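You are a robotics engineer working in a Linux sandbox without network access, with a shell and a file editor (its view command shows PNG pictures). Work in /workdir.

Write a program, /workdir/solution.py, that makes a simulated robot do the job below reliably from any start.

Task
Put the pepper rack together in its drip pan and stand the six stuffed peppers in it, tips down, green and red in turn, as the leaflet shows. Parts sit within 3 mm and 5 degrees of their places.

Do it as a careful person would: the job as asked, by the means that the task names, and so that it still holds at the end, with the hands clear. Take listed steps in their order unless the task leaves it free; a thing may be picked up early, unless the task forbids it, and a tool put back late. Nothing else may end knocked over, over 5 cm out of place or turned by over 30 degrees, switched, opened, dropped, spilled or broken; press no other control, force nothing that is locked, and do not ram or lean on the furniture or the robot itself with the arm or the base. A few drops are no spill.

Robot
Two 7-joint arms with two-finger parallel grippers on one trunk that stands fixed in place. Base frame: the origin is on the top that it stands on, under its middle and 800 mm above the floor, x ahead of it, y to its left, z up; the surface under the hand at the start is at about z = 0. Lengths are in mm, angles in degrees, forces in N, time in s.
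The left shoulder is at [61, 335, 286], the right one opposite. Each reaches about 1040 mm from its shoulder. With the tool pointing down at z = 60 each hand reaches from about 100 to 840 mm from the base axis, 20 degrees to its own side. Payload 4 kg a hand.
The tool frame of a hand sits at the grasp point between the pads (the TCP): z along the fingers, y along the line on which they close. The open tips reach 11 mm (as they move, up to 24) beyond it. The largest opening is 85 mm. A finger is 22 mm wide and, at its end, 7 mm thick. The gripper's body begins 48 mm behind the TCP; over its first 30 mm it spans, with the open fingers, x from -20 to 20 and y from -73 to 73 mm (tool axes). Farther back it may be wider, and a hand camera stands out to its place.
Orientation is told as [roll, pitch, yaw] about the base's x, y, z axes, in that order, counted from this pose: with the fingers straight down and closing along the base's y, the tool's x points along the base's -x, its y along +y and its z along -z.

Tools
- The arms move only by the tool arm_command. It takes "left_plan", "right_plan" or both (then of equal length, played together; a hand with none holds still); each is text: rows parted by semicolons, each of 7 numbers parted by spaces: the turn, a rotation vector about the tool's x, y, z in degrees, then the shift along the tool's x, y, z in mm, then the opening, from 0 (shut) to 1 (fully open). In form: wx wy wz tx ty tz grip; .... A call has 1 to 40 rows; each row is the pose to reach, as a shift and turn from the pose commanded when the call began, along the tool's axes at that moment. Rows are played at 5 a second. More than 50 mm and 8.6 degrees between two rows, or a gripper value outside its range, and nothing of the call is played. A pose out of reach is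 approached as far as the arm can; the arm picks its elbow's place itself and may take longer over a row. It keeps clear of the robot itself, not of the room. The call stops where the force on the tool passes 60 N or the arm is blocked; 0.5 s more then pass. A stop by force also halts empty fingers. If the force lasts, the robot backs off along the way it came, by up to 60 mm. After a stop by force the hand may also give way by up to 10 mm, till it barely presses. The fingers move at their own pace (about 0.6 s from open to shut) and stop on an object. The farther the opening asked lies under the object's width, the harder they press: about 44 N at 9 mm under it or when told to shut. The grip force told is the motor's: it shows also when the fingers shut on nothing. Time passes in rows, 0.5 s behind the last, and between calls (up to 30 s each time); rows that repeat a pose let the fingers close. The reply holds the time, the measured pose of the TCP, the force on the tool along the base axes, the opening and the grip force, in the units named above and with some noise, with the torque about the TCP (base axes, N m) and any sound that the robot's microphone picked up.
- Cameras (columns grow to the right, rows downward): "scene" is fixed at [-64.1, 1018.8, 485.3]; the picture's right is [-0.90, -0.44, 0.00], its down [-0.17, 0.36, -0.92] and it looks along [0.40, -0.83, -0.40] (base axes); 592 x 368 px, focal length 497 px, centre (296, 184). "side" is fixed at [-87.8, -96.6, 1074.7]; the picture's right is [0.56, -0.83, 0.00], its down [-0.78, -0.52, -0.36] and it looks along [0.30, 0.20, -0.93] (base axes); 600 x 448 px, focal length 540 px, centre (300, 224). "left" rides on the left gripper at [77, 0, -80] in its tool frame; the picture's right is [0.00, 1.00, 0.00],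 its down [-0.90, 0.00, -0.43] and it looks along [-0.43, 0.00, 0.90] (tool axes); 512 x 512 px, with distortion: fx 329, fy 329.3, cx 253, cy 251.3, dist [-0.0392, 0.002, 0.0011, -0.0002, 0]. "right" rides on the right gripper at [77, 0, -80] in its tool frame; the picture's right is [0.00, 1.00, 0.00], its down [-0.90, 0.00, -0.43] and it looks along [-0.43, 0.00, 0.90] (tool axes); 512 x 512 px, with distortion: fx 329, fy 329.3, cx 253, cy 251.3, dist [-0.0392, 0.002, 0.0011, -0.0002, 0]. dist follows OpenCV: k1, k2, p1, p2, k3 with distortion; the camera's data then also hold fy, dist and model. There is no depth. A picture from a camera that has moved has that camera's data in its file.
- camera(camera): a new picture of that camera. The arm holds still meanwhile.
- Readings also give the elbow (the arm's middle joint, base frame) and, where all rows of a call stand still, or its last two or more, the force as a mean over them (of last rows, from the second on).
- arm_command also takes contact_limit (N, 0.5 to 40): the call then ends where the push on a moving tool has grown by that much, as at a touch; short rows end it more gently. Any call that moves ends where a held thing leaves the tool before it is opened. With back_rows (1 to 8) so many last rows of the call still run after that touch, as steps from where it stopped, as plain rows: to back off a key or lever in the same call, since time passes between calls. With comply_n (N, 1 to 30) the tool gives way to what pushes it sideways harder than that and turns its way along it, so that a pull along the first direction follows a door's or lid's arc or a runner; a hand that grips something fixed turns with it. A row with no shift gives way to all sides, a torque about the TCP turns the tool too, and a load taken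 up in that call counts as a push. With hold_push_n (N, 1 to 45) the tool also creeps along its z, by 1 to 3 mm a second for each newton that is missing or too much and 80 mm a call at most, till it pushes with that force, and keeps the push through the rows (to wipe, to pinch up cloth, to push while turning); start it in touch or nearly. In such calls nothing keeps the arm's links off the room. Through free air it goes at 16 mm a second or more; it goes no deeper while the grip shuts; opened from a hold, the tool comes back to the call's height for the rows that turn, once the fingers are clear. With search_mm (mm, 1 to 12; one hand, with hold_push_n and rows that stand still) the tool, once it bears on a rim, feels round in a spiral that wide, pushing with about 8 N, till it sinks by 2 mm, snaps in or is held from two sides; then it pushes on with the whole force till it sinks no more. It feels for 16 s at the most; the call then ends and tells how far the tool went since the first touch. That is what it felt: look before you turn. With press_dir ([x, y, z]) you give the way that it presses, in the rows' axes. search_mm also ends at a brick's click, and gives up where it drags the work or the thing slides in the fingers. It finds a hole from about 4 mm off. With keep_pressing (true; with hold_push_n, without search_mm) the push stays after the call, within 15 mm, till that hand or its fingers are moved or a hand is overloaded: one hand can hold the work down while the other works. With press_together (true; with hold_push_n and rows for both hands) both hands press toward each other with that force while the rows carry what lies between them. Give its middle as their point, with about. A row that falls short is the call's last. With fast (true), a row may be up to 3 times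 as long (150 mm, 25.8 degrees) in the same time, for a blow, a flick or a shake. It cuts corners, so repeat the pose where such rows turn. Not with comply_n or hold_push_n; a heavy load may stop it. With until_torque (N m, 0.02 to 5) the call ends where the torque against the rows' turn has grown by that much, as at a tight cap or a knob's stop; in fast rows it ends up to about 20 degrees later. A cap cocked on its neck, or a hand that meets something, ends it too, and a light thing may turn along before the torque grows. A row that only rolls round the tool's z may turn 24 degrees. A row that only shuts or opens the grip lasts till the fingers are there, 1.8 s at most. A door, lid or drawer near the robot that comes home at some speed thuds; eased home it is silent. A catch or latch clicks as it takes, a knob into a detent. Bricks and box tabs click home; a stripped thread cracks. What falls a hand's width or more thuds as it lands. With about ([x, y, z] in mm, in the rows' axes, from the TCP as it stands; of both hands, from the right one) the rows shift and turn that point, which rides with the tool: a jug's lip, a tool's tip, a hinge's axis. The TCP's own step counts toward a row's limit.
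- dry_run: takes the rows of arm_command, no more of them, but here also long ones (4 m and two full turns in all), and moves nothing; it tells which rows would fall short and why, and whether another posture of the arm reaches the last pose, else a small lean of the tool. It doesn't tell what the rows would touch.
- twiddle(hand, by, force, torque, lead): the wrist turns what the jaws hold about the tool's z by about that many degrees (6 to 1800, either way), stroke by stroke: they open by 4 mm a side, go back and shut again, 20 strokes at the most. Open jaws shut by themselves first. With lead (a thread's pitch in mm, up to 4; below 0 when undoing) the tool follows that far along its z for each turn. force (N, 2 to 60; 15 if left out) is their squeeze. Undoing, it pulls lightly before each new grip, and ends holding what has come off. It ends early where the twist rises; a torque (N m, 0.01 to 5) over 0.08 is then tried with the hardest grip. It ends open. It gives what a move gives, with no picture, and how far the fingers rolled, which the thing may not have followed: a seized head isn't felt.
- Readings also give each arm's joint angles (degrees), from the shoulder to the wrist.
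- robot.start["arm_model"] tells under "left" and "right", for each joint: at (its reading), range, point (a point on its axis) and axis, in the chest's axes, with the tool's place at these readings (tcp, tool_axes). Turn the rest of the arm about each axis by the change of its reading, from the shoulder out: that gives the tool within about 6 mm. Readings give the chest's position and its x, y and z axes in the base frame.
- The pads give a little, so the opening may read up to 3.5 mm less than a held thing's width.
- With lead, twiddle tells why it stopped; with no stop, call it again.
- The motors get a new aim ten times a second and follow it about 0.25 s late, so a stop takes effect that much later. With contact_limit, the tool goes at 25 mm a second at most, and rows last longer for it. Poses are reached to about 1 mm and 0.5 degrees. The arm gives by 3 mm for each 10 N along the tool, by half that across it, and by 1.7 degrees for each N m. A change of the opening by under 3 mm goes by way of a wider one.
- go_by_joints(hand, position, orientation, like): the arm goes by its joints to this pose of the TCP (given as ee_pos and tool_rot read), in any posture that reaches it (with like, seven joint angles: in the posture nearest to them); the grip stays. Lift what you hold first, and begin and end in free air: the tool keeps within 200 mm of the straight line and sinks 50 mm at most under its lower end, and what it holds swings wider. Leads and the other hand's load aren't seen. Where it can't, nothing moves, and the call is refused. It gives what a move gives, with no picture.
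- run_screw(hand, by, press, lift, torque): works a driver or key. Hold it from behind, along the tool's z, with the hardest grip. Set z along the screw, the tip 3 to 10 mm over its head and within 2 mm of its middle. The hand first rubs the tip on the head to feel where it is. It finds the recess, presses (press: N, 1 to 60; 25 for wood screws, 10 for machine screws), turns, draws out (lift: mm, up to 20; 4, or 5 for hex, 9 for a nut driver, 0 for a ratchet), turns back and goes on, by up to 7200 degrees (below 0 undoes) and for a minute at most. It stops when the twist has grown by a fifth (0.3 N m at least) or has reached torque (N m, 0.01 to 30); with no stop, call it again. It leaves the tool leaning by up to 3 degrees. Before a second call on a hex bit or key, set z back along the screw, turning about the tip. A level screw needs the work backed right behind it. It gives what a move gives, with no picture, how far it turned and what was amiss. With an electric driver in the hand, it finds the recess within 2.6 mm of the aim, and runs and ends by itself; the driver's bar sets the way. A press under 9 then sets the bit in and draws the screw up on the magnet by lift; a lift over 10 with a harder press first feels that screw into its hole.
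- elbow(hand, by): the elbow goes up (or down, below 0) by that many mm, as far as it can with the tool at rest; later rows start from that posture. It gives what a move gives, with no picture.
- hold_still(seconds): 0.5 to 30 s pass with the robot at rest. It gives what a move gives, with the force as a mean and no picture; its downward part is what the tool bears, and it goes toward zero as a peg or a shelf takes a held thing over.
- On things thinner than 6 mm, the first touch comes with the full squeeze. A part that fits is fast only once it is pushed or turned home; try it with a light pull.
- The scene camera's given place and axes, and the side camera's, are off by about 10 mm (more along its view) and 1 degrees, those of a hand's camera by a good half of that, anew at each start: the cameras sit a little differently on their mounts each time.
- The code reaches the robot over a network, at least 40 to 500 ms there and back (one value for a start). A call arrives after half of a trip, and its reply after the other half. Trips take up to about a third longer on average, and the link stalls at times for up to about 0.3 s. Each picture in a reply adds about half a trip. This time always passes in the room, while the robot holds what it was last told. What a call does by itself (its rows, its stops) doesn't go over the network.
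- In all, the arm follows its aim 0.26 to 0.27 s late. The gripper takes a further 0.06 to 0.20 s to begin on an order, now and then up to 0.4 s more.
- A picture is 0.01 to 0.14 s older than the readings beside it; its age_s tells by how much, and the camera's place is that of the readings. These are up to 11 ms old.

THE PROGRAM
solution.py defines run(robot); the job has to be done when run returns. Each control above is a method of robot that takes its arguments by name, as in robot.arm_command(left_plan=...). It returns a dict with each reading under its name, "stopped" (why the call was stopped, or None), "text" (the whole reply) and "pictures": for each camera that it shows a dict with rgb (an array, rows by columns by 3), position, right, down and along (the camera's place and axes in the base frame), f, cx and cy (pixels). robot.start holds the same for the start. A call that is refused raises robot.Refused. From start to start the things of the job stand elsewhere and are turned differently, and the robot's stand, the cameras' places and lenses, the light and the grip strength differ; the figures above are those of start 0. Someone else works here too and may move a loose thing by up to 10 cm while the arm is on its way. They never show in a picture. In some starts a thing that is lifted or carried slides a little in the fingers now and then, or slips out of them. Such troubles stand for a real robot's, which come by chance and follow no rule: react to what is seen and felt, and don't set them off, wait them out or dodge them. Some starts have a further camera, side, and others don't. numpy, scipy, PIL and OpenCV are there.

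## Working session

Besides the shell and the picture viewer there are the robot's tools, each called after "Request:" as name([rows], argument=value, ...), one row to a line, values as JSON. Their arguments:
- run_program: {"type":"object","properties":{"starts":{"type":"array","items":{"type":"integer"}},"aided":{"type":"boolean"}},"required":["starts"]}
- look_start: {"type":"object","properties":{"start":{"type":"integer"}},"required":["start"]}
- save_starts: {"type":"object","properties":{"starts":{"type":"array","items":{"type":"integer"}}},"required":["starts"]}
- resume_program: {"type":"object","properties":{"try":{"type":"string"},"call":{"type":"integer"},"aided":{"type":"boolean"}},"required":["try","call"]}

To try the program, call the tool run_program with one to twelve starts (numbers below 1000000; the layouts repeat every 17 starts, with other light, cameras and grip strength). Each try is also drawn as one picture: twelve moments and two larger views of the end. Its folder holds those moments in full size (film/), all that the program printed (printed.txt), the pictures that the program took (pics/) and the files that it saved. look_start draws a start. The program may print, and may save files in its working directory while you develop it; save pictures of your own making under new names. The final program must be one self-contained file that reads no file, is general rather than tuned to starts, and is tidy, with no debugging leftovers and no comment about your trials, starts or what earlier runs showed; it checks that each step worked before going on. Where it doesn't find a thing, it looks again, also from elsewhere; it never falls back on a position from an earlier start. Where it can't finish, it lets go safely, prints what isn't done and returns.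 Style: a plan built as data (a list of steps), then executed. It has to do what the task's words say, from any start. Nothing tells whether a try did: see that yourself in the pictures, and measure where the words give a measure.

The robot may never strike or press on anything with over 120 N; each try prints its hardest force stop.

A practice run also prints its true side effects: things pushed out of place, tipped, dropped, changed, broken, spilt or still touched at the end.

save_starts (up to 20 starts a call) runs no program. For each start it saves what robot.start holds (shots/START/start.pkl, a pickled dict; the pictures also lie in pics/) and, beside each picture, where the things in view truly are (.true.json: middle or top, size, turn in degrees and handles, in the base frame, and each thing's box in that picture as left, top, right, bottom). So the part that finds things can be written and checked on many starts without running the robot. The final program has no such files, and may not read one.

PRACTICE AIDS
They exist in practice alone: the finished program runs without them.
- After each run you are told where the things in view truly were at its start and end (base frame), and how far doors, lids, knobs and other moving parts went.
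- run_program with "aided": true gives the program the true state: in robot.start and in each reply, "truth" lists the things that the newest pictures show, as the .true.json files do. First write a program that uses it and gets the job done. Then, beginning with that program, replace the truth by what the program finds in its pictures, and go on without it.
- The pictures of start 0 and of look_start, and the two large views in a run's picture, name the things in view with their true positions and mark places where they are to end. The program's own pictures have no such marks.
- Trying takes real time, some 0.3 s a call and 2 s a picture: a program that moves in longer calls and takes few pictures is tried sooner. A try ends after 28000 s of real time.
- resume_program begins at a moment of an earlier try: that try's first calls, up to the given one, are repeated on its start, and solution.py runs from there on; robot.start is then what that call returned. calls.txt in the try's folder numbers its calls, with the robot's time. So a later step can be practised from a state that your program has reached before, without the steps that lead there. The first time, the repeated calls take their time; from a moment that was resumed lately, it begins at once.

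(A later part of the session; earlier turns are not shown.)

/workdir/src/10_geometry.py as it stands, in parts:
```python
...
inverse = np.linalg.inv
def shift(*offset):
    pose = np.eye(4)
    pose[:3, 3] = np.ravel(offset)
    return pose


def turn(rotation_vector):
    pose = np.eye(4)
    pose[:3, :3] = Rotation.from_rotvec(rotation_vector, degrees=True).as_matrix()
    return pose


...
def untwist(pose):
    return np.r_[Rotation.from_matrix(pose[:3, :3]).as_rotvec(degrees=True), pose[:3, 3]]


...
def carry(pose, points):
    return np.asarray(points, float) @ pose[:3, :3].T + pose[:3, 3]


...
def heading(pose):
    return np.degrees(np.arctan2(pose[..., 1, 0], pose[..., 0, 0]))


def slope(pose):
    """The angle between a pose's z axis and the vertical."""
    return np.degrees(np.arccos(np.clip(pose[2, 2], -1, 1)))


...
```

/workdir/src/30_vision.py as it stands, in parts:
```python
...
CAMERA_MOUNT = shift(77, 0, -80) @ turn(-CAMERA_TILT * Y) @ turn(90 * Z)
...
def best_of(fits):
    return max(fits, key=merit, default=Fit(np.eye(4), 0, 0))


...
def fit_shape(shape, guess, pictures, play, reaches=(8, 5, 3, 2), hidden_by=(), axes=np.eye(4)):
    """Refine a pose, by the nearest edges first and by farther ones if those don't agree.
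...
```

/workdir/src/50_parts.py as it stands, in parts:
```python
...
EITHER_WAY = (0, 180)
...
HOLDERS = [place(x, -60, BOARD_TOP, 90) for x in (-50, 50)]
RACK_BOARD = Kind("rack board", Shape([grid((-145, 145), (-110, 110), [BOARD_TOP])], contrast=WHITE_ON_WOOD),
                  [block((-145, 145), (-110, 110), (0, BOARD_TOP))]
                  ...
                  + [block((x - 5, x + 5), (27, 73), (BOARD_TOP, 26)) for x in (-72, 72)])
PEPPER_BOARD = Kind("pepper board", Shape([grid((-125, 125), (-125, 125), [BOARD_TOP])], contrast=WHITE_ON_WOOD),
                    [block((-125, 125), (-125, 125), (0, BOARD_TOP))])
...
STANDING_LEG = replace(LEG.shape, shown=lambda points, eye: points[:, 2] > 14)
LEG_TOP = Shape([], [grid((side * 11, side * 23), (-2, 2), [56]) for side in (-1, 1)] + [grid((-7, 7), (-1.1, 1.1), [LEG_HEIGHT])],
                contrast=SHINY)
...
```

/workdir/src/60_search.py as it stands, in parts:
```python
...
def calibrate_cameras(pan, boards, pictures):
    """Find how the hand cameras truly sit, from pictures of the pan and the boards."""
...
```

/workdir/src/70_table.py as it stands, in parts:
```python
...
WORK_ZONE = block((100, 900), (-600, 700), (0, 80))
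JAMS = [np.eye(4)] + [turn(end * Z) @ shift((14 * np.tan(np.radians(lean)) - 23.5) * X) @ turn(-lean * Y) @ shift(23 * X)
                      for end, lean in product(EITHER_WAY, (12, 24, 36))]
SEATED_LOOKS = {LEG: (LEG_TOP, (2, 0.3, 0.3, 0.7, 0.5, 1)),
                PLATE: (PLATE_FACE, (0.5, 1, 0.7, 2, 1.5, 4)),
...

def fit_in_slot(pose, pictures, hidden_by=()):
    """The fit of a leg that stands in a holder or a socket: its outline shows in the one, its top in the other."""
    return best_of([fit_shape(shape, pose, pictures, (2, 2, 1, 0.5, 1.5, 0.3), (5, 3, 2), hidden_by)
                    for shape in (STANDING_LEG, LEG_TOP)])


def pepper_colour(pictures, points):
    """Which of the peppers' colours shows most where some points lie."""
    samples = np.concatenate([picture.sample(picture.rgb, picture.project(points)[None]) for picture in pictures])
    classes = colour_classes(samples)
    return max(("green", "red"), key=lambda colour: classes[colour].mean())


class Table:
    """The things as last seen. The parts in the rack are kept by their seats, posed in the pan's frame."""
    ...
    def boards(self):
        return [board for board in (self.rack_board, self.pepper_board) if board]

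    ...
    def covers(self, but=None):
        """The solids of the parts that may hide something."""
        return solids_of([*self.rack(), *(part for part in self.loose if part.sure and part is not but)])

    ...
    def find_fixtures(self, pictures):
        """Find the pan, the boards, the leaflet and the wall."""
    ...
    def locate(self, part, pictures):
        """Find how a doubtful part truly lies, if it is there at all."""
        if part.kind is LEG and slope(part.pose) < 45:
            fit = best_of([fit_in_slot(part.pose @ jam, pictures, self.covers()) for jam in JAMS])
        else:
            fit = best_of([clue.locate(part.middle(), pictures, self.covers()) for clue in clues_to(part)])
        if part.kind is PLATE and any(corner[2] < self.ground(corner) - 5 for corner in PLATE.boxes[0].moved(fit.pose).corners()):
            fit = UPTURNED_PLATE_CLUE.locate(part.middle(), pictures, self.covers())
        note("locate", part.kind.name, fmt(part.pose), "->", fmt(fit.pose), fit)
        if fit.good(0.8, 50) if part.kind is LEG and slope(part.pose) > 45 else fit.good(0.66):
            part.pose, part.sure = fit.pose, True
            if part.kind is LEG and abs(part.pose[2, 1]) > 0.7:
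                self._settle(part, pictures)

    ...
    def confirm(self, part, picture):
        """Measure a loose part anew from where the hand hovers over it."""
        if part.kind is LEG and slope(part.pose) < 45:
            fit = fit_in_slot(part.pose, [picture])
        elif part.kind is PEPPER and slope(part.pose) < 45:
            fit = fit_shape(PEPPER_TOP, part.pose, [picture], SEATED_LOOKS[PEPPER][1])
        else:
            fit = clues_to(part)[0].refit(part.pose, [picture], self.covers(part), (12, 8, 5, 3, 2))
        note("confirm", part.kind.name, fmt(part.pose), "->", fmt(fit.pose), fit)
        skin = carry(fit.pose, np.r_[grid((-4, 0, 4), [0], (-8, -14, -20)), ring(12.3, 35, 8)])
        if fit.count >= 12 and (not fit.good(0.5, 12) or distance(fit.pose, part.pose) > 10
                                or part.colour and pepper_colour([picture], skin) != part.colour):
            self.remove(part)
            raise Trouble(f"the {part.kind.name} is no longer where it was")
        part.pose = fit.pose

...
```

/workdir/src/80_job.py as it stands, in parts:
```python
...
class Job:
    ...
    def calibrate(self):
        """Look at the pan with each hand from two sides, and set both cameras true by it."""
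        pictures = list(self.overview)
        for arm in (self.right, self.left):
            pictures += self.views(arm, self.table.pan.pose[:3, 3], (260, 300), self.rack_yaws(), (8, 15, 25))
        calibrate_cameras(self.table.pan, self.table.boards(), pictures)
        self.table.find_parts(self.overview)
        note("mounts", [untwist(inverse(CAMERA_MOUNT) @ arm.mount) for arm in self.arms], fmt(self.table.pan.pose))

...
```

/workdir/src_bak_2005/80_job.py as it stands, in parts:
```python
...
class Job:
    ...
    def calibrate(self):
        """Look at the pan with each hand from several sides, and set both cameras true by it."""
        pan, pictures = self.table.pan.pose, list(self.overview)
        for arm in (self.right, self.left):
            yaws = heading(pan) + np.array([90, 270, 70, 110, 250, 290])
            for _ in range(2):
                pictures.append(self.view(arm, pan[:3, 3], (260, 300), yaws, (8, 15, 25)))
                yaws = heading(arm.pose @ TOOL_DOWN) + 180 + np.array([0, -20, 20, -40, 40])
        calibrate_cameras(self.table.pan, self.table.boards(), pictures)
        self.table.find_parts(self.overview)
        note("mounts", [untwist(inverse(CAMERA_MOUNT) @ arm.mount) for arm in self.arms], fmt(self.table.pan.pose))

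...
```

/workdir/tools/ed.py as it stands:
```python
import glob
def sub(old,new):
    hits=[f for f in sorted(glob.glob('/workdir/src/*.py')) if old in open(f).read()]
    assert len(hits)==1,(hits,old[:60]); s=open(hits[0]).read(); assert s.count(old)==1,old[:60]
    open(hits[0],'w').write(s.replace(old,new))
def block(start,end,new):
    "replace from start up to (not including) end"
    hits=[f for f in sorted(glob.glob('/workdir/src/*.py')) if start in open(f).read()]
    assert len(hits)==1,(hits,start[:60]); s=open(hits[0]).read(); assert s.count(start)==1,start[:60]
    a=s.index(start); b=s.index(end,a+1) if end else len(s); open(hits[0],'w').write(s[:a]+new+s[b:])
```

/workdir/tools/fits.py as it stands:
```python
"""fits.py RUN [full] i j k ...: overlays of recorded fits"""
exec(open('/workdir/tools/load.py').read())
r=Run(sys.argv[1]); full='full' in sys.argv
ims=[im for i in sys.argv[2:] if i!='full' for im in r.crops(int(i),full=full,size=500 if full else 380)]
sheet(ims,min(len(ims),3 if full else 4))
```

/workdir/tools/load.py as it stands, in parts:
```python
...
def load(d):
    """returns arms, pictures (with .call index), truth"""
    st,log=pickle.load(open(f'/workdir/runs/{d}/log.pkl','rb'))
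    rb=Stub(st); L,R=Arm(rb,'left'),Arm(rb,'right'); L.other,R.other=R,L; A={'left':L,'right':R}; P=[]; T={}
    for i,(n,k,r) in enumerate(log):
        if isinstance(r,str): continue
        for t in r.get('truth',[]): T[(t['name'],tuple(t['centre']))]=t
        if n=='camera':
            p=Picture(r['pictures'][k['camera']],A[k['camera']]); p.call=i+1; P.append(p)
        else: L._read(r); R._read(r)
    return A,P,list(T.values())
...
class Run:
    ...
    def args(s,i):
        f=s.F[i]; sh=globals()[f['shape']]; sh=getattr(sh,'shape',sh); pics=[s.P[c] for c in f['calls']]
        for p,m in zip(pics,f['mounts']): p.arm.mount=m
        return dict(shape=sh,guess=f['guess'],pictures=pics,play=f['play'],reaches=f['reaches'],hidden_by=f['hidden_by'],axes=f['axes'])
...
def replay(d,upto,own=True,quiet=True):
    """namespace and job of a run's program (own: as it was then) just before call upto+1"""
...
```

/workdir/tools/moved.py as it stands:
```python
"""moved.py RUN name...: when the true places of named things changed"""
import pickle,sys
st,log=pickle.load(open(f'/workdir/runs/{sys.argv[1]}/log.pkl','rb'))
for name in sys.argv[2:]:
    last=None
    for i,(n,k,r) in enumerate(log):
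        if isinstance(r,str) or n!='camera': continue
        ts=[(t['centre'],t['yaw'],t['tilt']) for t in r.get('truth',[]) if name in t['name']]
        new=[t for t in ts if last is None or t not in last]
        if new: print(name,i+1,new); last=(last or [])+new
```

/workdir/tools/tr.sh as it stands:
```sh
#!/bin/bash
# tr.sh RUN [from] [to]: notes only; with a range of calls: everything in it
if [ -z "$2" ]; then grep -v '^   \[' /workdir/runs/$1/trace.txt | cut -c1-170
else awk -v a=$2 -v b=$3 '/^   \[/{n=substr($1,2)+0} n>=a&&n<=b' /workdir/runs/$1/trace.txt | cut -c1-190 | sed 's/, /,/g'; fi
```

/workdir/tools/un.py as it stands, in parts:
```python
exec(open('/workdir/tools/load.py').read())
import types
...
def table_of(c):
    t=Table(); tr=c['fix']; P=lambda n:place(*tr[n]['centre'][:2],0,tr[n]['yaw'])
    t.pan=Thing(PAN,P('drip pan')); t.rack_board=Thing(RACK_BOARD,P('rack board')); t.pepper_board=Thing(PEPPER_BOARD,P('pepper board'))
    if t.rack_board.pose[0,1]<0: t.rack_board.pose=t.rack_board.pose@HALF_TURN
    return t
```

View /workdir/view/a.png

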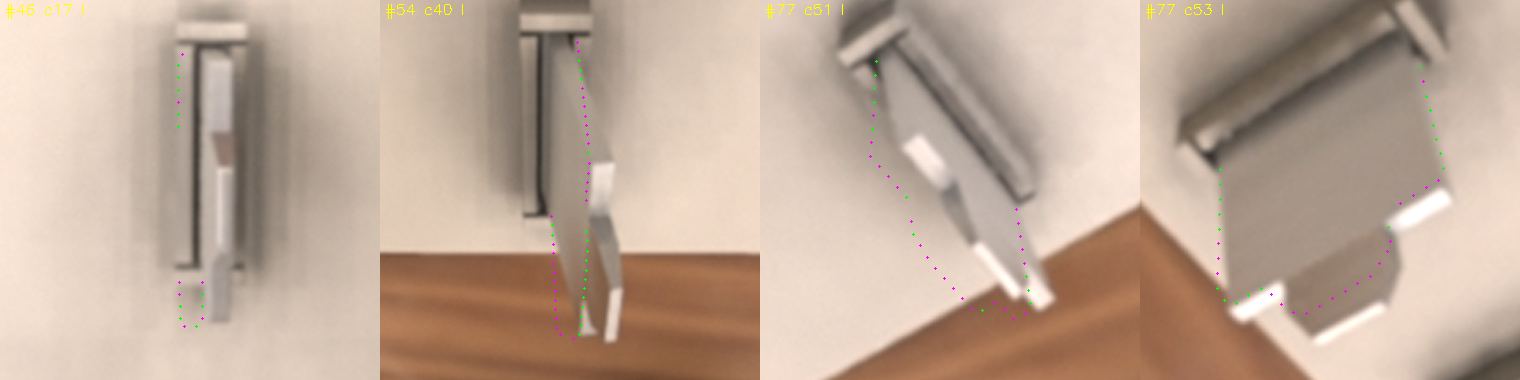

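```bash
cd /workdir && cat > tools/cal.py <<'E'
"""cal.py RUNS: errors of the fixtures right after calibration, by the present source"""
exec(open('/workdir/tools/load.py').read())
for d in sys.argv[1:]:
    st,log=pickle.load(open(f'/workdir/runs/{d}/log.pkl','rb'))
    cams=[i for i,(n,k,r) in enumerate(log) if n=='camera']
    T={t['name']:t for i in cams[:7][::-1] for t in log[i][2].get('truth',[])}
    mod,job=replay(d,cams[6]+1,own=False); t=job.table; out=[]
    for th,n in ((t.pan,'drip pan'),(t.rack_board,'rack board'),(t.pepper_board,'pepper board')):
        out.append('%s %.1f'%(th.pose[:2,3]-T[n]['centre'][:2],(heading(th.pose)-T[n]['yaw']+45)%90-45))
    print(d,*out,'|',*[untwist(inverse(CAMERA_MOUNT)@a.mount).round(1) for a in job.arms],flush=True)
E
python3 tools/cal.py $(ls runs | grep -E "^(019|024)") > /tmp/c1.txt 2>&1 & python3 tools/cal.py $(ls runs | grep -E "^(020|021_start6[5-8])") > /tmp/c2.txt 2>&1; wait; cat /tmp/c1.txt /tmp/c2.txt | sed 's/  */ /g'
```

```text
019_start41 [-0.56 -0.23] 0.2 [-0.38 -0.77] 0.3 [-0.17 -0.44] -0.3 | [ 0.4 -0.6 -0.2 1.2 6.3 5.5] [ 0.1 0. 0.8 4.6 0.5 -4.4]
019_start54 [-0.41 0.46] 0.4 [-0.41 -0.05] 0.2 [-0.22 -0.3 ] 0.5 | [-0.5 0.1 -0.5 -1. -0.2 15.1] [-0.1 -0.3 0.2 3.7 -2. 3.8]
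019_start55 [-0.15 -0.17] 0.2 [-0.16 0.06] -0.5 [-0.49 0.29] -0.2 | [-0.7 0.6 0.1 0.2 1.6 4.7] [-0.2 -0.3 0.6 4.8 1.9 -1. ]
019_start56 [0.24 0.34] 0.2 [ 0.53 -0.17] 0.0 [-0.69 -0.37] 0.4 | [ 0.3 0.5 -0.3 -3.4 -5.8 0. ] [ 0.2 0.4 -0.6 8.5 0.2 -5.7]
019_start57 [ 0.23 -0.09] 0.4 [-0.13 -0.43] -0.1 [-0.02 0.56] 0.3 | [-0.1 -0.2 -0.1 -2.1 1.3 -2.9] [-0.1 -0.2 0.1 1.1 1. -1.1]
019_start58 [-0.2 0.19] 0.3 [-0.7 0.02] 0.4 [ 0.13 -0.09] -0.1 | [-0.3 0.1 -0.3 1.6 -1.7 3.4] [ 0.2 0.3 -0.2 -4.8 -2.9 7.6]
024_start69 [-0.47 0.17] 0.0 [ 0.22 -1.06] 0.1 [ 0.37 -0.28] -0.4 | [-0.5 -0.4 0.1 0.5 -6.4 7.5] [ 0.3 0.5 0.1 4.1 5.9 -13.9]
024_start70 [ 0.14 -0.24] -0.1 [-0.65 -0.73] -0.3 [-0.71 -0.19] 0.0 | [-0.5 -0.4 -0.1 3.5 2.3 6.7] [ 0.4 0.1 0.3 1.8 -4.1 1.3]
024_start71 [-0.11 0.33] 0.2 [ 0.68 -2.83] 0.1 [-0.32 -0.59] 0.4 | [-0.9 0.4 -0.4 -5.5 1.8 4.9] [-0.8 0.3 0.1 0.8 2.1 -1.9]
024_start72 [-0.01 -0.21] 0.3 [-0.38 -0.52] -0.4 [0.24 0.46] -0.2 | [ 0.6 0.2 -0.2 -4.2 4. -1.9] [-0.2 0.4 -0.3 -1.9 -4.4 -5.3]
020_start59 [-0.45 -0.34] 0.3 [ 0.18 -2.74] -0.5 [-1.45 -0.34] 0.1 | [ 0.4 -0.5 0.1 0.1 3.2 -5.2] [ -0.8 0.4 -0.2 -0.8 -0.9 -13.8]
020_start60 [0.23 0.27] 0.3 [-0.11 0.28] 0.2 [-1.11 -0.21] -0.3 | [ 0.3 0.5 0.4 1.6 1.5 -2.2] [-0.1 -0.1 0.1 -6.5 6.3 -2.3]
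020_start61 [ 0. -0.26] 0.2 [ 0.06 -0.62] -0.1 [ 0.18 -0.32] 0.5 | [ 0. -0.4 0.3 7.4 0.4 -1. ] [ 0.1 0.1 -0. 0.6 4.3 -1.1]
020_start62 [-0.25 -0.45] 0.2 [-0.6 -0.45] 0.4 [-0.4 0.44] 0.0 | [ 0. 0.2 -0.3 1.7 3.7 2.2] [ 0.2 -0. 0.2 -1.2 0. 10.2]
020_start63 [-0.3 0.39] 0.3 [-0.55 -0.67] -0.2 [-0.28 -0.28] -0.1 | [-0.2 -0. 0.2 5. 7.3 10.9] [-0.5 0.3 0.2 -6.5 0.4 15.4]
020_start64 [-0.32 0.21] 0.4 [-0.07 -0.9 ] 0.0 [-0.9 -0.47] -0.4 | [-0.3 0.2 0.3 3. 1.4 -8.6] [-0.3 -0.3 -0.3 1. 0.1 -7.6]
021_start65 [ 0.32 -0.34] -0.2 [ 0.56 -1.03] 0.3 [-0.65 0.21] 0.0 | [ 0.3 0.1 0.6 2.5 3.4 -2.5] [ 0.1 0.1 0.4 -1.3 3.6 7.9]
021_start66 [0.08 0.28] 0.3 [ 0.32 -0.37] 0.4 [-0.1 -0.06] -0.1 | [-0.1 0.2 -0.1 -7.2 -5.5 -6.4] [ 0.4 -0.1 0.5 0.2 1.6 0.3]
021_start67 [0.17 0.55] -0.3 [ 0.24 -0.44] 0.2 [-0.62 -0.1 ] -0.1 | [-0.1 -0.2 0.3 2.7 -1.1 -2.9] [ 0.3 0.8 -0.2 5. 3.4 0.9]
021_start68 [-0.16 0.32] -0.4 [-0.18 -1.22] -0.0 [0.15 0.08] 0.3 | [ -0.2 0.2 0.6 -0.6 -1.2 -11.6] [ 0.5 -0.2 -0.4 2.3 -0.4 -13.9]
```

```bash
cd /workdir && python3 - <<'E'
exec(open('tools/ed.py').read())
sub('''        calibrate_cameras(self.table.pan, self.table.boards(), pictures)
''','''        for _ in range(2):
            calibrate_cameras(self.table.pan, self.table.boards(), pictures)
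            self.table = Table()
            self.table.find_fixtures(self.overview)
''')
E
sed -i "s|    print(d,\*out|    out.append('leaflet %s %.1f wall %.0f'%(carry(t.leaflet.pose@LEAFLET_LEAN,148.5*Z)[:2]-T['leaflet']['centre'][:2],(heading(t.leaflet.pose)-T['leaflet']['yaw']+45)%90-45,t.wall))\n    print(d,*out|" tools/cal.py
python3 tools/cal.py $(ls runs | grep -E "^(019|024)") > /tmp/c1.txt 2>&1 & python3 tools/cal.py $(ls runs | grep -E "^(020|021_start6[5-8])") > /tmp/c2.txt 2>&1; wait; cat /tmp/c1.txt /tmp/c2.txt | sed 's/  */ /g'
```

```text
019_start41 [-0.39 -0.13] 0.2 [-0.24 -0.95] 0.3 [-0.19 -0.36] -0.3 leaflet [-28.78 1.5 ] 0.0 wall 685 | [ 0.4 -0.6 -0.2 1.2 6.3 5.5] [ 0.1 0. 0.8 4.6 0.5 -4.4]
019_start54 [-0.16 0.3 ] 0.3 [-0.36 -0.19] 0.2 [-0.21 -0.3 ] 0.5 leaflet [-29.32 1.33] 0.0 wall 687 | [-0.5 0.1 -0.5 -1. -0.2 15.1] [-0.1 -0.3 0.2 3.8 -2. 3.8]
019_start55 [-0.19 -0.19] 0.3 [-0.09 0.43] -0.5 [-0.31 0.21] -0.3 leaflet [-27.78 0. ] 0.0 wall 685 | [-0.7 0.6 0.1 0.2 1.6 4.7] [-0.2 -0.3 0.6 4.8 1.8 -1. ]
019_start56 [-0.07 -0.05] 0.2 [ 0.6 -0.46] 0.0 [-0.68 -0.42] 0.4 leaflet [-27.82 4.83] 1.0 wall 735 | [ 0.3 0.5 -0.4 -3.1 -5.6 0.1] [ 0.2 0.4 -0.6 8.4 0.3 -5.7]
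019_start57 [0.5 0.01] 0.4 [-0.15 -0.24] -0.0 [-0.04 0.38] 0.3 leaflet [-29.82 -0.17] 1.0 wall 635 | [-0.1 -0.2 -0.1 -2.1 1.3 -2.9] [-0.1 -0.2 0.1 1.1 1. -1.1]
019_start58 [-0.38 0.34] 0.3 [-0.54 -0.27] 0.4 [ 0.19 -0.24] -0.2 leaflet [-28.78 4. ] 0.0 wall 685 | [-0.3 0.1 -0.3 1.6 -1.7 3.4] [ 0.2 0.3 -0.2 -4.8 -2.9 7.6]
024_start69 [-0.22 0.13] 0.1 [ 0.23 -1.13] 0.1 [ 0.36 -0.26] -0.4 leaflet [-27.94 -0.85] 1.0 wall 720 | [-0.5 -0.4 0.1 0.5 -6.4 7.5] [ 0.3 0.5 0.1 4.1 5.9 -13.9]
024_start70 [-0.1 -0.27] -0.1 [-0.67 -0.62] -0.2 [-0.74 -0.18] 0.0 leaflet [-30.28 1.5 ] 0.0 wall 685 | [-0.5 -0.4 -0.1 3.5 2.3 6.7] [ 0.4 0.1 0.3 1.8 -4.1 1.3]
024_start71 [-0.01 0.16] 0.2 [ 0.19 -0.17] 0.1 [-0.35 -0.42] 0.5 leaflet [-29.32 1.33] 0.0 wall 685 | [-1. 0.5 -0.4 -6. 1.6 4.8] [-0.8 0.3 0.1 1. 1.9 -1.8]
024_start72 [-0.25 0.12] 0.3 [-0.33 -0.55] -0.4 [0.21 0.22] -0.2 leaflet [-30.28 -2.5 ] 0.0 wall 685 | [ 0.6 0.2 -0.2 -4.2 4. -1.9] [-0.2 0.4 -0.3 -1.9 -4.4 -5.3]
020_start59 [-0.99 -0.78] 0.2 [ 0.24 -1.54] -0.3 [-1.43 -0.33] 0.1 leaflet [-27.78 -2.5 ] 0.0 wall 732 | [ 0.4 -0.5 0.1 0.1 3.2 -5.2] [ -0.8 0.4 -0.2 -0.9 -1. -13.8]
020_start60 [0.11 0.41] 0.3 [-0.11 0.26] 0.2 [-1.05 -0.5 ] -0.5 leaflet [-30.94 0.15] 1.0 wall 685 | [ 0.3 0.5 0.4 1.6 1.5 -2.2] [-0.1 -0.1 0.1 -6.5 6.3 -2.3]
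020_start61 [ 0.13 -0.13] 0.2 [ 0.12 -0.73] -0.0 [ 0.15 -0.18] 0.5 leaflet [-27.78 -2.5 ] 0.0 wall 735 | [ 0. -0.4 0.3 7.4 0.4 -1. ] [ 0.1 0.1 -0. 0.6 4.3 -1.1]
020_start62 [ 0.05 -0.42] 0.2 [-0.66 -0.53] 0.4 [-0.29 0.39] -0.1 leaflet [-30.28 -2.5 ] 0.0 wall 732 | [ 0. 0.2 -0.3 1.7 3.7 2.2] [ 0.2 -0. 0.2 -1.2 0. 10.2]
020_start63 [-0.58 0.34] 0.2 [-0.52 -0.72] -0.1 [-0.29 -0.36] -0.2 leaflet [-28.78 4.5 ] 0.0 wall 735 | [-0.2 -0. 0.2 5. 7.3 11. ] [-0.5 0.3 0.2 -6.5 0.4 15.4]
020_start64 [-0.21 0.15] 0.4 [-0.04 -0.93] 0.0 [-0.93 -0.6 ] -0.4 leaflet [-27.78 0. ] 0.0 wall 735 | [-0.3 0.2 0.3 3. 1.4 -8.6] [-0.3 -0.3 -0.3 1. 0.1 -7.6]
021_start65 [ 0.33 -0.23] -0.2 [ 0.58 -0.99] 0.3 [-0.61 0.17] 0.0 leaflet [-29.82 -1.67] 0.0 wall 638 | [ 0.3 0.1 0.6 2.5 3.4 -2.5] [ 0.1 0.1 0.4 -1.3 3.6 7.9]
021_start66 [0.29 0.29] 0.2 [ 0.3 -0.54] 0.4 [-0.09 -0.09] -0.1 leaflet [-29.44 0.85] -1.0 wall 688 | [-0.1 0.2 -0.1 -7.2 -5.5 -6.4] [ 0.4 -0.1 0.5 0.2 1.6 0.3]
021_start67 [0.02 0.47] -0.3 [ 0.33 -0.48] 0.2 [-0.63 -0.26] -0.1 leaflet [-29.28 5. ] 0.0 wall 735 | [-0.1 -0.2 0.3 2.7 -1.1 -2.9] [ 0.3 0.8 -0.2 5. 3.4 0.9]
021_start68 [-0.09 0.35] -0.4 [-0.26 -1.14] -0.0 [0.14 0.09] 0.2 leaflet [-29.78 4.5 ] 0.0 wall 638 | [ -0.2 0.2 0.6 -0.6 -1.2 -11.6] [ 0.5 -0.2 -0.4 2.3 -0.4 -13.9]
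```

```bash
cd /workdir && cat > /tmp/a.py <<'E'
exec(open('/workdir/tools/load.py').read())
import os
ST=[turn(l*X) for l in (0,-4,4,-8,8)]
for d in sorted(os.listdir('runs'))[int(sys.argv[1])::2]:
    if d[:3] not in ('019','020','021','024'): continue
    r=Run(d); st,log=pickle.load(open(f'/workdir/runs/{d}/log.pkl','rb')); n=0; seen=set()
    for i,f in enumerate(r.F):
        if f['shape']=='STANDING_LEG' and (len(f['calls'])==1 or d=='024_start71' and len(f['calls'])==2 and n<4) and slope(f['guess'])<3 and tuple(f['calls']) not in seen:
            seen.add(tuple(f['calls'])); a=r.args(i); n+=1
            ts=[t for t in log[f['calls'][0]-1][2].get('truth',[]) if 'rack leg' in t['name'] and np.linalg.norm(carry(a['guess'],36*Z)-t['centre'])<20]
            if not ts: continue
            fs=[fit_in_slot(a['guess']@s,a['pictures']) for s in ST+JAMS[1:]]; q=best_of(fs)
            print(d,i,'tilt',ts[0]['tilt'],'err',carry(inverse(q.pose),ts[0]['centre'])[:2].round(1),'s%.1f'%slope(q.pose),' '.join('%.2f/%d'%(x.agreement,x.count) for x in fs[:5]),'jam %.2f'%max(x.agreement for x in fs[5:]))
E
python3 /tmp/a.py 0 > /tmp/c1.txt & python3 /tmp/a.py 1 > /tmp/c2.txt; wait; sort /tmp/c1.txt /tmp/c2.txt
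```

```text
019_start41 50 tilt 0 err [8.5 0.3] s34.0 0.96/23 0.82/17 0.58/31 0.68/31 0.54/35 jam 0.94
019_start41 57 tilt 0 err [-0.6 -0.2] s0.5 1.00/34 0.64/42 0.34/32 0.43/46 0.38/45 jam 0.97
019_start54 50 tilt 0 err [ 6.4 -0.1] s23.3 0.96/25 0.62/34 0.91/32 0.70/37 0.71/34 jam 1.00
019_start54 57 tilt 0 err [ 0.4 -0.6] s0.2 1.00/40 1.00/38 0.37/49 0.35/51 0.33/51 jam 0.89
019_start55 50 tilt 0 err [ 0.5 -0.1] s0.2 1.00/25 0.70/30 0.69/32 0.59/34 0.57/35 jam 0.91
019_start55 57 tilt 0 err [-0.4 -0. ] s0.7 1.00/33 0.70/33 0.43/42 0.43/44 0.48/42 jam 0.93
019_start56 50 tilt 0 err [ 5.3 -0.4] s12.5 0.84/43 0.46/37 0.53/36 0.54/39 0.39/38 jam 0.96
019_start56 57 tilt 0 err [-0.8  0.4] s0.3 1.00/32 0.48/31 0.49/39 0.44/39 0.44/41 jam 0.90
019_start57 208 tilt 0 err [-0.7  0.3] s0.1 0.91/44 0.47/47 0.52/50 0.37/49 0.36/50 jam 0.88
019_start57 50 tilt 0 err [-0.4 -0.3] s0.3 1.00/33 1.00/19 0.55/40 0.43/42 0.40/43 jam 0.88
019_start57 94 tilt 0 err [-0.2  0.3] s0.2 0.97/37 0.62/34 0.42/45 0.37/46 0.28/47 jam 0.86
019_start58 50 tilt 0 err [ 6.5 -0.1] s23.7 0.91/22 0.52/31 0.48/31 0.59/32 0.65/34 jam 1.00
019_start58 57 tilt 0 err [-0.6 -0.1] s1.1 1.00/33 0.53/47 0.70/37 0.41/49 0.35/49 jam 0.94
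020_start59 118 tilt 0 err [-0.5  0.7] s0.1 1.00/29 0.50/36 0.54/37 0.41/39 0.45/38 jam 0.94
020_start59 50 tilt 0 err [0.4 1. ] s0.7 0.95/41 0.95/41 0.46/39 0.45/40 0.38/39 jam 0.94
020_start60 106 tilt 0 err [2.7 0.1] s10.5 0.90/42 0.60/40 0.79/19 0.49/43 0.40/43 jam 1.00
020_start60 50 tilt 0 err [7.1 0.1] s23.7 1.00/23 0.52/31 0.48/29 0.65/31 0.59/32 jam 0.97
020_start61 50 tilt 0 err [-0.2  0. ] s1.6 1.00/19 0.89/28 0.39/36 0.42/36 0.43/37 jam 0.89
020_start61 83 tilt 0 err [ 4.7 -0.4] s12.3 0.91/33 0.53/38 0.61/36 0.44/41 0.45/40 jam 0.94
020_start61 90 tilt 0 err [ 0.2 -0.1] s0.7 1.00/39 0.43/44 0.85/20 0.32/44 0.46/41 jam 0.97
020_start62 117 tilt 0 err [ 0.  -0.1] s0.3 1.00/29 0.47/36 0.71/35 0.49/37 0.42/38 jam 0.91
020_start62 124 tilt 0 err [-0.4 -0.1] s0.3 1.00/35 0.53/45 0.47/32 0.42/45 0.33/45 jam 0.97
020_start62 50 tilt 0 err [7. 0.] s24.0 1.00/26 1.00/17 0.55/33 0.61/33 0.54/37 jam 0.92
020_start62 83 tilt 0 err [0.1 0.5] s0.8 1.00/29 0.44/36 0.61/38 0.51/37 0.50/38 jam 0.97
020_start63 50 tilt 0 err [-0.  0.] s0.6 0.92/36 0.65/48 0.53/36 0.41/39 0.44/39 jam 0.90
020_start63 57 tilt 0 err [ 2.5 -0.1] s9.4 0.91/33 0.56/43 0.53/34 0.46/46 0.33/45 jam 0.94
020_start64 50 tilt 0 err [3.9 0.6] s11.9 1.00/27 0.41/34 0.62/34 0.42/36 0.54/35 jam 1.00
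020_start64 57 tilt 0 err [0.1 0.7] s0.4 1.00/30 0.50/36 0.56/36 0.62/39 0.39/38 jam 0.93
021_start59 133 tilt 0 err [-0.7  0.8] s0.7 1.00/32 0.56/36 0.62/39 0.47/40 0.50/38 jam 0.91
021_start59 46 tilt 0 err [0.4 1.1] s1.4 0.90/41 0.95/41 0.49/39 0.47/40 0.41/39 jam 0.70
021_start60 111 tilt 0 err [4.9 0.4] s12.0 0.93/44 0.53/58 0.35/48 0.35/60 0.34/58 jam 0.98
021_start60 219 tilt 0 err [ 7.7 -0.1] s23.8 1.00/24 0.81/31 0.56/32 0.53/32 0.59/34 jam 0.94
021_start60 46 tilt 0 err [7.2 0.1] s23.7 0.96/23 0.82/17 0.61/31 0.75/32 0.58/33 jam 1.00
021_start60 75 tilt 0 err [0.9 0.4] s0.1 1.00/34 0.49/41 0.51/39 0.44/41 0.30/44 jam 0.97
021_start65 175 tilt 0 err [3.4 0.5] s11.8 1.00/19 0.72/40 0.62/37 0.25/44 0.30/46 jam 0.88
021_start65 46 tilt 0 err [ 0.5 -0. ] s1.3 0.93/28 0.74/39 0.46/35 0.34/44 0.29/45 jam 0.85
021_start66 46 tilt 0 err [ 0.6 -0.3] s0.3 0.79/38 0.79/38 0.46/41 0.26/42 0.23/44 jam 0.83
021_start66 53 tilt 0 err [ 0.3 -0.2] s0.5 1.00/25 0.72/32 0.49/41 0.35/40 0.31/45 jam 0.95
021_start67 46 tilt 0 err [0.4 0.4] s0.7 0.91/43 0.44/36 0.66/35 0.43/37 0.49/37 jam 0.94
021_start67 89 tilt 0 err [-0.3  0.2] s0.2 1.00/26 0.72/32 0.75/32 0.50/34 0.41/34 jam 0.89
021_start68 46 tilt 0 err [ 7.7 -0.2] s23.9 0.90/21 0.61/28 0.67/27 0.57/28 0.46/28 jam 0.96
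021_start68 53 tilt 0 err [ 0.5 -0.2] s0.2 1.00/36 1.00/35 0.40/40 0.33/43 0.31/45 jam 0.88
024_start69 46 tilt 0 err [-0.1 -0.2] s0.3 1.00/30 0.85/46 0.55/40 0.53/40 0.39/41 jam 0.89
024_start69 54 tilt 0 err [ 8.3 -0.1] s34.0 0.88/17 0.73/48 0.56/32 0.55/33 0.51/35 jam 0.94
024_start70 46 tilt 0 err [ 8.5 -0.5] s35.8 0.92/25 0.92/26 0.47/34 0.48/33 0.44/34 jam 0.86
024_start70 83 tilt 0 err [1. 0.] s0.7 0.91/45 0.56/43 0.50/38 0.42/45 0.32/44 jam 1.00
024_start70 91 tilt 0 err [-0.3 -0.4] s0.4 0.97/33 0.45/44 0.62/34 0.40/45 0.40/43 jam 1.00
024_start71 46 tilt 0 err [ 7.4 -2.8] s24.0 0.67/24 0.82/28 0.68/31 0.70/33 0.53/32 jam 0.93
024_start71 54 tilt 9 err [-0.6 -0.4] s9.1 0.40/45 0.53/38 0.48/44 0.35/48 0.88/49 jam 0.70
024_start71 77 tilt 9 err [-0.   0.3] s7.9 0.38/73 0.30/70 0.90/70 0.15/73 0.90/70 jam 0.33
024_start72 46 tilt 0 err [1.  0.1] s0.5 0.88/41 0.88/41 0.45/42 0.32/41 0.30/44 jam 1.00
024_start72 54 tilt 0 err [-0.1  0.3] s0.9 1.00/32 1.00/33 0.49/43 0.30/43 0.35/43 jam 1.00
```

```bash
cd /workdir && python3 - <<'E'
exec(open('tools/ed.py').read())
block('JAMS = [np.eye(4)]','SEATED_LOOKS','''SIDE_LEANS = [turn(lean * X) for lean in (0, -4, 4, -8, 8)]
JAMS = [turn(end * Z) @ shift((14 * np.tan(np.radians(lean)) - 23.5) * X) @ turn(-lean * Y) @ shift(23 * X)
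        for end, lean in product(EITHER_WAY, (12, 24, 36))]
''')
block('def fit_in_slot(','def pepper_colour','''def fit_in_slot(pose, stances, pictures, hidden_by=()):
    """The fit of a leg that stands in a holder or a socket: its outline shows in the one, its top in the other."""
    return best_of([fit_shape(shape, pose @ stance, pictures, (2, 2, 1, 0.5, 1.5, 0.3), (5, 3, 2), hidden_by)
                    for stance, shape in product(stances, (STANDING_LEG, LEG_TOP))])


''')
sub('best_of([fit_in_slot(part.pose @ jam, pictures, self.covers()) for jam in JAMS])','fit_in_slot(part.pose, SIDE_LEANS + JAMS, pictures, self.covers())')
sub('fit_in_slot(part.pose, [picture])','fit_in_slot(part.pose, SIDE_LEANS, [picture])')
E
tools/tr.sh 024_start72 | grep -v -E "pepper|measure leg" | sed -n 1,48p | cut -c1-130; python3 tools/moved.py 024_start72 plate "rack board"; grep -n "^!!" -B6 runs/024_start72/trace.txt | grep -v found | head -30 | cut -c1-190
```

```text
== find the pan and the parts
found  plate (318.4,487.7,14.4|175.5 s4.9) 0.72/223 #3
== set the cameras true
found  plate (319.3,484.6,16.6|175.6 s5.6) 0.75/214 #28
mounts [array([ 0.6,  0.2, -0.2, -4.2,  4. , -1.9]), array([-0.2,  0.4, -0.3, -1.9, -4.4, -5.3])] (431.0,5.8,0.0|131.3 s0.0)
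== stand leg 1 in its socket
confirm leg (283.2,305.3,8.0|-5.4 s0.0) -> (283.2,306.2,8.0|-5.6 s0.5) 0.88/41 #47
load leg [-0.1 -0.6 -0.1  1.   0.2  0. ] 0.93/88 #48
confirm pan (431.0,5.8,0.0|131.3 s0.0) -> (431.1,5.9,0.0|131.3 s0.0) 1.00/129 #49
leg ends (0.3,0.2,-0.4|-0.3 s0.3)
confirm pan (431.1,5.9,0.0|131.3 s0.0) -> (431.0,5.9,0.0|131.3 s0.0) 1.00/211 #50
measure plate (0.3,-1.8,0.4|0.1 s0.1) 0.11/342 #51
== stand leg 2 in its socket
confirm leg (292.6,404.9,8.0|-5.4 s0.0) -> (292.7,405.5,8.0|-5.1 s0.7) 1.00/32 #54
load leg [-0.4  0.1 -1.1  0.2  0.6  2.2] 0.96/90 #56
confirm pan (431.0,5.9,0.0|131.3 s0.0) -> (430.5,6.0,0.0|131.2 s0.0) 1.00/222 #57
leg ends (-1.0,-0.1,8.1|0.1 s0.1)
worked in 1 [ 0.  -0.5 -2. ]
confirm pan (430.5,6.0,0.0|131.2 s0.0) -> (431.1,5.8,0.0|131.3 s0.0) 1.00/194 #58
measure plate (0.1,-1.5,-9.1|0.1 s0.1) 0.10/332 #59
== lay the plate over the tabs
locate plate (319.3,484.6,16.6|175.6 s5.6) -> (319.5,485.6,15.9|175.9 s9.2) 0.90/715 #68
confirm plate (319.5,485.6,15.9|175.9 s9.2) -> (319.0,485.5,15.7|175.8 s8.9) 1.00/199 #110
!! the fingers did not get hold of the plate
found  plate (341.6,517.7,14.1|174.5 s1.2) 0.87/258 #118
confirm pan (431.5,5.8,0.0|131.3 s0.0) -> (430.9,5.8,0.0|131.2 s0.0) 1.00/192 #128
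measure plate (0.3,-2.1,-9.1|-0.1 s0.1) 0.10/335 #129
== lay the plate over the tabs
locate plate (341.6,517.7,14.1|174.5 s1.2) -> (341.1,518.6,11.8|174.8 s1.2) 0.84/710 #135
!! the fingers find no room round the plate
found  plate (342.1,515.9,17.8|175.4 s1.6) 0.99/122 #185
confirm pan (431.7,5.8,0.0|131.3 s0.0) -> (431.3,5.9,0.0|131.2 s0.0) 0.99/182 #197
measure plate (0.0,0.6,-11.2|0.7 s0.2) 0.12/330 #198
== lay the plate over the tabs
confirm plate (342.1,515.9,17.8|175.4 s1.6) -> (341.2,519.1,12.0|174.9 s0.1) 1.00/204 #201
!! the plate slipped out of the left hand
found  plate (338.4,515.0,16.0|174.7 s5.5) 0.82/196 #205
confirm pan (431.7,6.1,0.0|131.3 s0.0) -> (431.4,5.8,0.0|131.3 s0.0) 0.99/183 #219
measure plate (-0.3,0.5,-10.5|0.7 s0.3) 0.12/332 #220
== lay the plate over the tabs
locate plate (338.4,515.0,16.0|174.7 s5.5) -> (338.3,515.5,16.3|174.8 s10.1) 0.86/709 #225
confirm plate (338.3,515.5,16.3|174.8 s10.1) -> (338.3,515.6,15.7|174.9 s8.8) 1.00/208 #271
slides 0.38/362 #272 0.97/356 #280
load plate [-0.6 -2.1 -0.1 -0.   0.2  6.6] 0.97/356 #280
confirm pan (431.4,5.8,0.0|131.3 s0.0) -> (430.6,5.8,0.0|131.2 s0.0) 1.00/99 #293
plate felt (-0.1,0.4,0.3|0.1 s0.2)
load plate [-0.2 -0.   0.   0.1  0.  -0.1] 0.96/337 #294
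plate ends (-0.1,0.4,0.4|0.1 s0.0)
plate 2 [([320.0, 485.0, 10.0], 176.0, 9)]
plate 69 [([341.0, 519.0, 6.0], 175.0, 0)]
plate 100 [([339.0, 515.0, 10.0], 175.0, 9)]
plate 122 [([430.0, 6.0, 102.0], 131.0, 2)]
plate 127 [([432.0, 5.0, 56.0], 131.0, 1)]
plate 133 [([431.0, 5.0, 56.0], 131.0, 0)]
rack board 2 [([348.0, 350.0, 13.0], -95.0, 0)]
rack board 69 [([349.0, 343.0, 13.0], -95.0, 0)]
rack board 100 [([349.0, 345.0, 13.0], -95.0, 0)]
99-   [61] pic left
100-confirm plate (319.5,485.6,15.9|175.9 s9.2) -> (319.0,485.5,15.7|175.8 s8.9) 1.00/199 #110
101-   [62] t166 left rows3 [320.4, 486.9, 69.0] [9.0, -0.1, 175.8] w 85.0 0.1 F [0.2, 0.5, 0.2]  
102-   [63] t167 left rows2 [319.6, 487.0, 68.7] [9.0, -0.1, 175.8] w 68.5 0.0 F [0.5, 0.4, -0.5]  
103-   [64] t170 left rows12 feel [319.1, 487.3, 23.5] [9.0, -0.1, 175.9] w 68.5 0.0 F [-0.3, -0.3, -0.2]  
104-   [65] t176 left rows2 [319.9, 489.2, 26.9] [9.0, 0.1, 175.7] w 37.9 8.7 F [-1.7, 3.0, 8.2]  
105:!! the fingers did not get hold of the plate
--
128-== lay the plate over the tabs
129-   [78] t211 left rows16 [346.5, 509.1, 153.4] [-0.1, -1.6, 120.1] w 85.3 0.0 F [0.6, -0.1, -0.9]  
130-   [79] pic left
131-   [80] t216 left rows14 [351.2, 522.9, 152.8] [0.0, -1.3, -149.9] w 84.7 0.0 F [-0.9, 0.0, -0.5]  
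132-   [81] pic left
133-locate plate (341.6,517.7,14.1|174.5 s1.2) -> (341.1,518.6,11.8|174.8 s1.2) 0.84/710 #135
134:!! the fingers find no room round the plate
--
157-confirm plate (342.1,515.9,17.8|175.4 s1.6) -> (341.2,519.1,12.0|174.9 s0.1) 1.00/204 #201
158-   [92] t266 left rows3 [340.9, 518.4, 67.3] [0.0, 0.0, -4.9] w 84.7 0.0 F [1.0, 0.3, -1.2]  
159-   [93] t268 left rows2 [340.9, 518.4, 67.4] [0.0, 0.0, -4.9] w 67.9 0.0 F [0.1, -0.6, -0.3]  
160-   [94] t271 left rows12 feel [341.2, 519.9, 24.1] [-0.2, 0.0, -5.3] w 69.0 1.4 F [0.4, 0.3, 4.9]  
161-   [95] t272 left rows2 [342.0, 519.7, 27.0] [-1.2, -0.1, -5.2] w 56.0 19.8 F [-1.2, -0.7, 12.7]  
162-   [96] t274 left rows7 [341.0, 519.6, 82.3] [-0.4, -0.1, -5.3] w 33.6 0.2 F [-0.4, -0.2, -1.1]  
163:!! the plate slipped out of the left hand
--
246-   [147] t404 left rows9 feel [449.0, -288.6, 144.6] [41.9, -0.1, -179.9] w 47.5 0.1 F [-0.3, -0.5, -0.5]  
247-   [148] t406 left rows2 [449.0, -288.4, 144.9] [42.3, -0.4, 179.6] w 28.8 11.6 F [-1.6, 0.6, -0.1]  
248-   [149] t407 right rows2 [450.4, -324.0, 123.2] [-0.1, -48.0, 90.2] w 55.3 0.0 F [0.1, -0.3, -0.3]  
249-   [150] t409 right rows7 [449.5, -369.0, 164.3] [-0.1, -48.0, 90.2] w 55.3 0.0 F [0.4, 0.1, 0.0]  
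250-DROP pepper green left (471.5,-199.8,114.0|154.2 s20.5)
251-   [151] t413 left rows11 [471.6, -182.6, 157.8] [18.8, 8.6, 154.0] w 22.9 0.1 F [0.9, 0.4, -0.2]  [('heard', 'thud')]
```

```bash
cd /workdir && python3 - <<'E'
import pickle
st,log=pickle.load(open('/workdir/runs/024_start72/log.pkl','rb'))
for i in (64,65,66,94,95,96): print(i,log[i-1][2]['text'][:700].replace('\n',' | ')[:420],'\n')
E
python3 tools/fits.py 024_start72 full 68 110 201 271; grep -E "^   \[(11[2-9]|12[0-1])\]" runs/024_start72/trace.txt | cut -c1-150
```

```text
64 time_s: 170.5 | left_ee_pos: [319.1, 487.3, 23.5] | left_tool_rot: [9.0, -0.1, 175.9] | left_ft_force: [-0.3, -0.3, -0.2] | left_wrist_torque: [0.0, -0.05, 0.0] | left_width: 68.5 | left_finger_force: 0.0 | left_joint angles: [-31.0, 35.2, 9.7, 128.2, -28.3, 26.1, 69.9] | left_elbow: [266.9, 459.9, 630.8] | right_ee_pos: [358.8, -399.5, 301.4] | right_tool_rot: [-0.2, 0.1, 90.1] | right_ft_force: [0.2, -0.6, -0.7] |  

65 time_s: 176.4 | left_ee_pos: [319.9, 489.2, 26.9] | left_tool_rot: [9.0, 0.1, 175.7] | left_ft_force: [-1.7, 3.0, 8.2] | left_mean force: [-0.67, 3.14, 7.42] | left_wrist_torque: [-0.25, 0.01, -0.06] | left_width: 37.9 | left_finger_force: 8.7 | left_joint angles: [-29.9, 34.8, 11.6, 128.0, -29.6, 27.2, 71.6] | left_elbow: [265.1, 455.9, 630.6] | right_ee_pos: [358.8, -399.5, 301.3] | right_tool_rot: [-0.2, 0.1, 90.1 

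66 time_s: 178.7 | left_ee_pos: [319.8, 489.7, 27.9] | left_tool_rot: [9.0, 0.1, 175.7] | left_ft_force: [-0.3, -0.8, 0.5] | left_mean force: [0.04, -0.26, 0.46] | left_wrist_torque: [0.02, 0.03, -0.03] | left_width: 67.6 | left_finger_force: 0.1 | left_joint angles: [-29.9, 34.7, 11.7, 127.8, -29.4, 27.5, 71.6] | left_elbow: [265.1, 455.9, 630.6] | right_ee_pos: [358.8, -399.5, 301.4] | right_tool_rot: [-0.2, 0.1, 90.1 

94 time_s: 270.8 | left_ee_pos: [341.2, 519.9, 24.1] | left_tool_rot: [-0.2, 0.0, -5.3] | left_ft_force: [0.4, 0.3, 4.9] | left_wrist_torque: [-0.19, 0.05, 0.01] | left_width: 69.0 | left_finger_force: 1.4 | left_joint angles: [-22.8, 35.2, 15.8, 127.1, -26.6, 20.9, -113.8] | left_elbow: [281.4, 429.5, 632.2] | right_ee_pos: [429.5, -338.1, 381.0] | right_tool_rot: [-0.1, 15.8, 90.0] | right_ft_force: [0.5, -0.3, 1.2] | 

95 time_s: 272.3 | left_ee_pos: [342.0, 519.7, 27.0] | left_tool_rot: [-1.2, -0.1, -5.2] | left_ft_force: [-1.2, -0.7, 12.7] | left_mean force: [-0.59, -0.91, 11.32] | left_wrist_torque: [-0.42, 0.08, -0.03] | left_width: 56.0 | left_finger_force: 19.8 | left_joint angles: [-23.5, 34.9, 15.7, 126.4, -26.5, 22.6, -113.5] | left_elbow: [282.6, 431.2, 630.9] | right_ee_pos: [429.4, -338.1, 381.0] | right_tool_rot: [-0.1, 1 

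96 time_s: 274.4 | left_ee_pos: [341.0, 519.6, 82.3] | left_tool_rot: [-0.4, -0.1, -5.3] | left_ft_force: [-0.4, -0.2, -1.1] | left_mean force: [0.0, -0.11, 0.27] | left_wrist_torque: [0.01, 0.01, -0.01] | left_width: 33.6 | left_finger_force: 0.2 | left_joint angles: [-16.6, 26.8, 23.8, 124.9, -20.7, 32.2, -118.9] | left_elbow: [242.7, 390.1, 658.5] | right_ee_pos: [429.5, -338.0, 381.0] | right_tool_rot: [-0.1, 15.8,  

   [112] pic left
   [113] t338 left rows6 [327.6, 517.8, 85.0] [10.2, 0.1, 175.0] w 85.4 0.0 F [0.4, 0.2, 0.4]  
   [114] pic left
   [115] t340 left rows3 [327.0, 517.9, 69.8] [9.1, 0.2, 175.0] w 85.4 0.1 F [0.3, 0.0, -0.6]  
   [116] t341 left rows2 [327.0, 517.9, 69.8] [9.1, 0.2, 175.0] w 68.8 0.0 F [0.4, -0.3, 0.7]  
   [117] t344 left rows12 feel [326.8, 518.1, 24.6] [8.7, -0.1, 174.9] w 68.8 0.0 F [-0.7, 0.3, 0.1]  
   [118] t346 left rows2 [326.9, 518.2, 24.7] [8.6, -0.1, 174.9] w 55.9 19.5 F [-1.1, 0.7, 1.0]  
   [119] t348 left rows7 [326.5, 517.8, 84.4] [8.7, -0.1, 174.9] w 55.9 19.7 F [-0.1, 0.5, -1.9]  
   [120] t353 left rows19 [422.4, 14.5, 123.9] [0.0, 0.1, 131.4] w 55.9 19.5 F [0.4, 0.3, -2.8]  
   [121] t356 right rows13 [379.3, -110.7, 203.9] [0.0, -34.4, 66.0] w 85.2 0.0 F [0.1, 0.1, 0.7]  
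```

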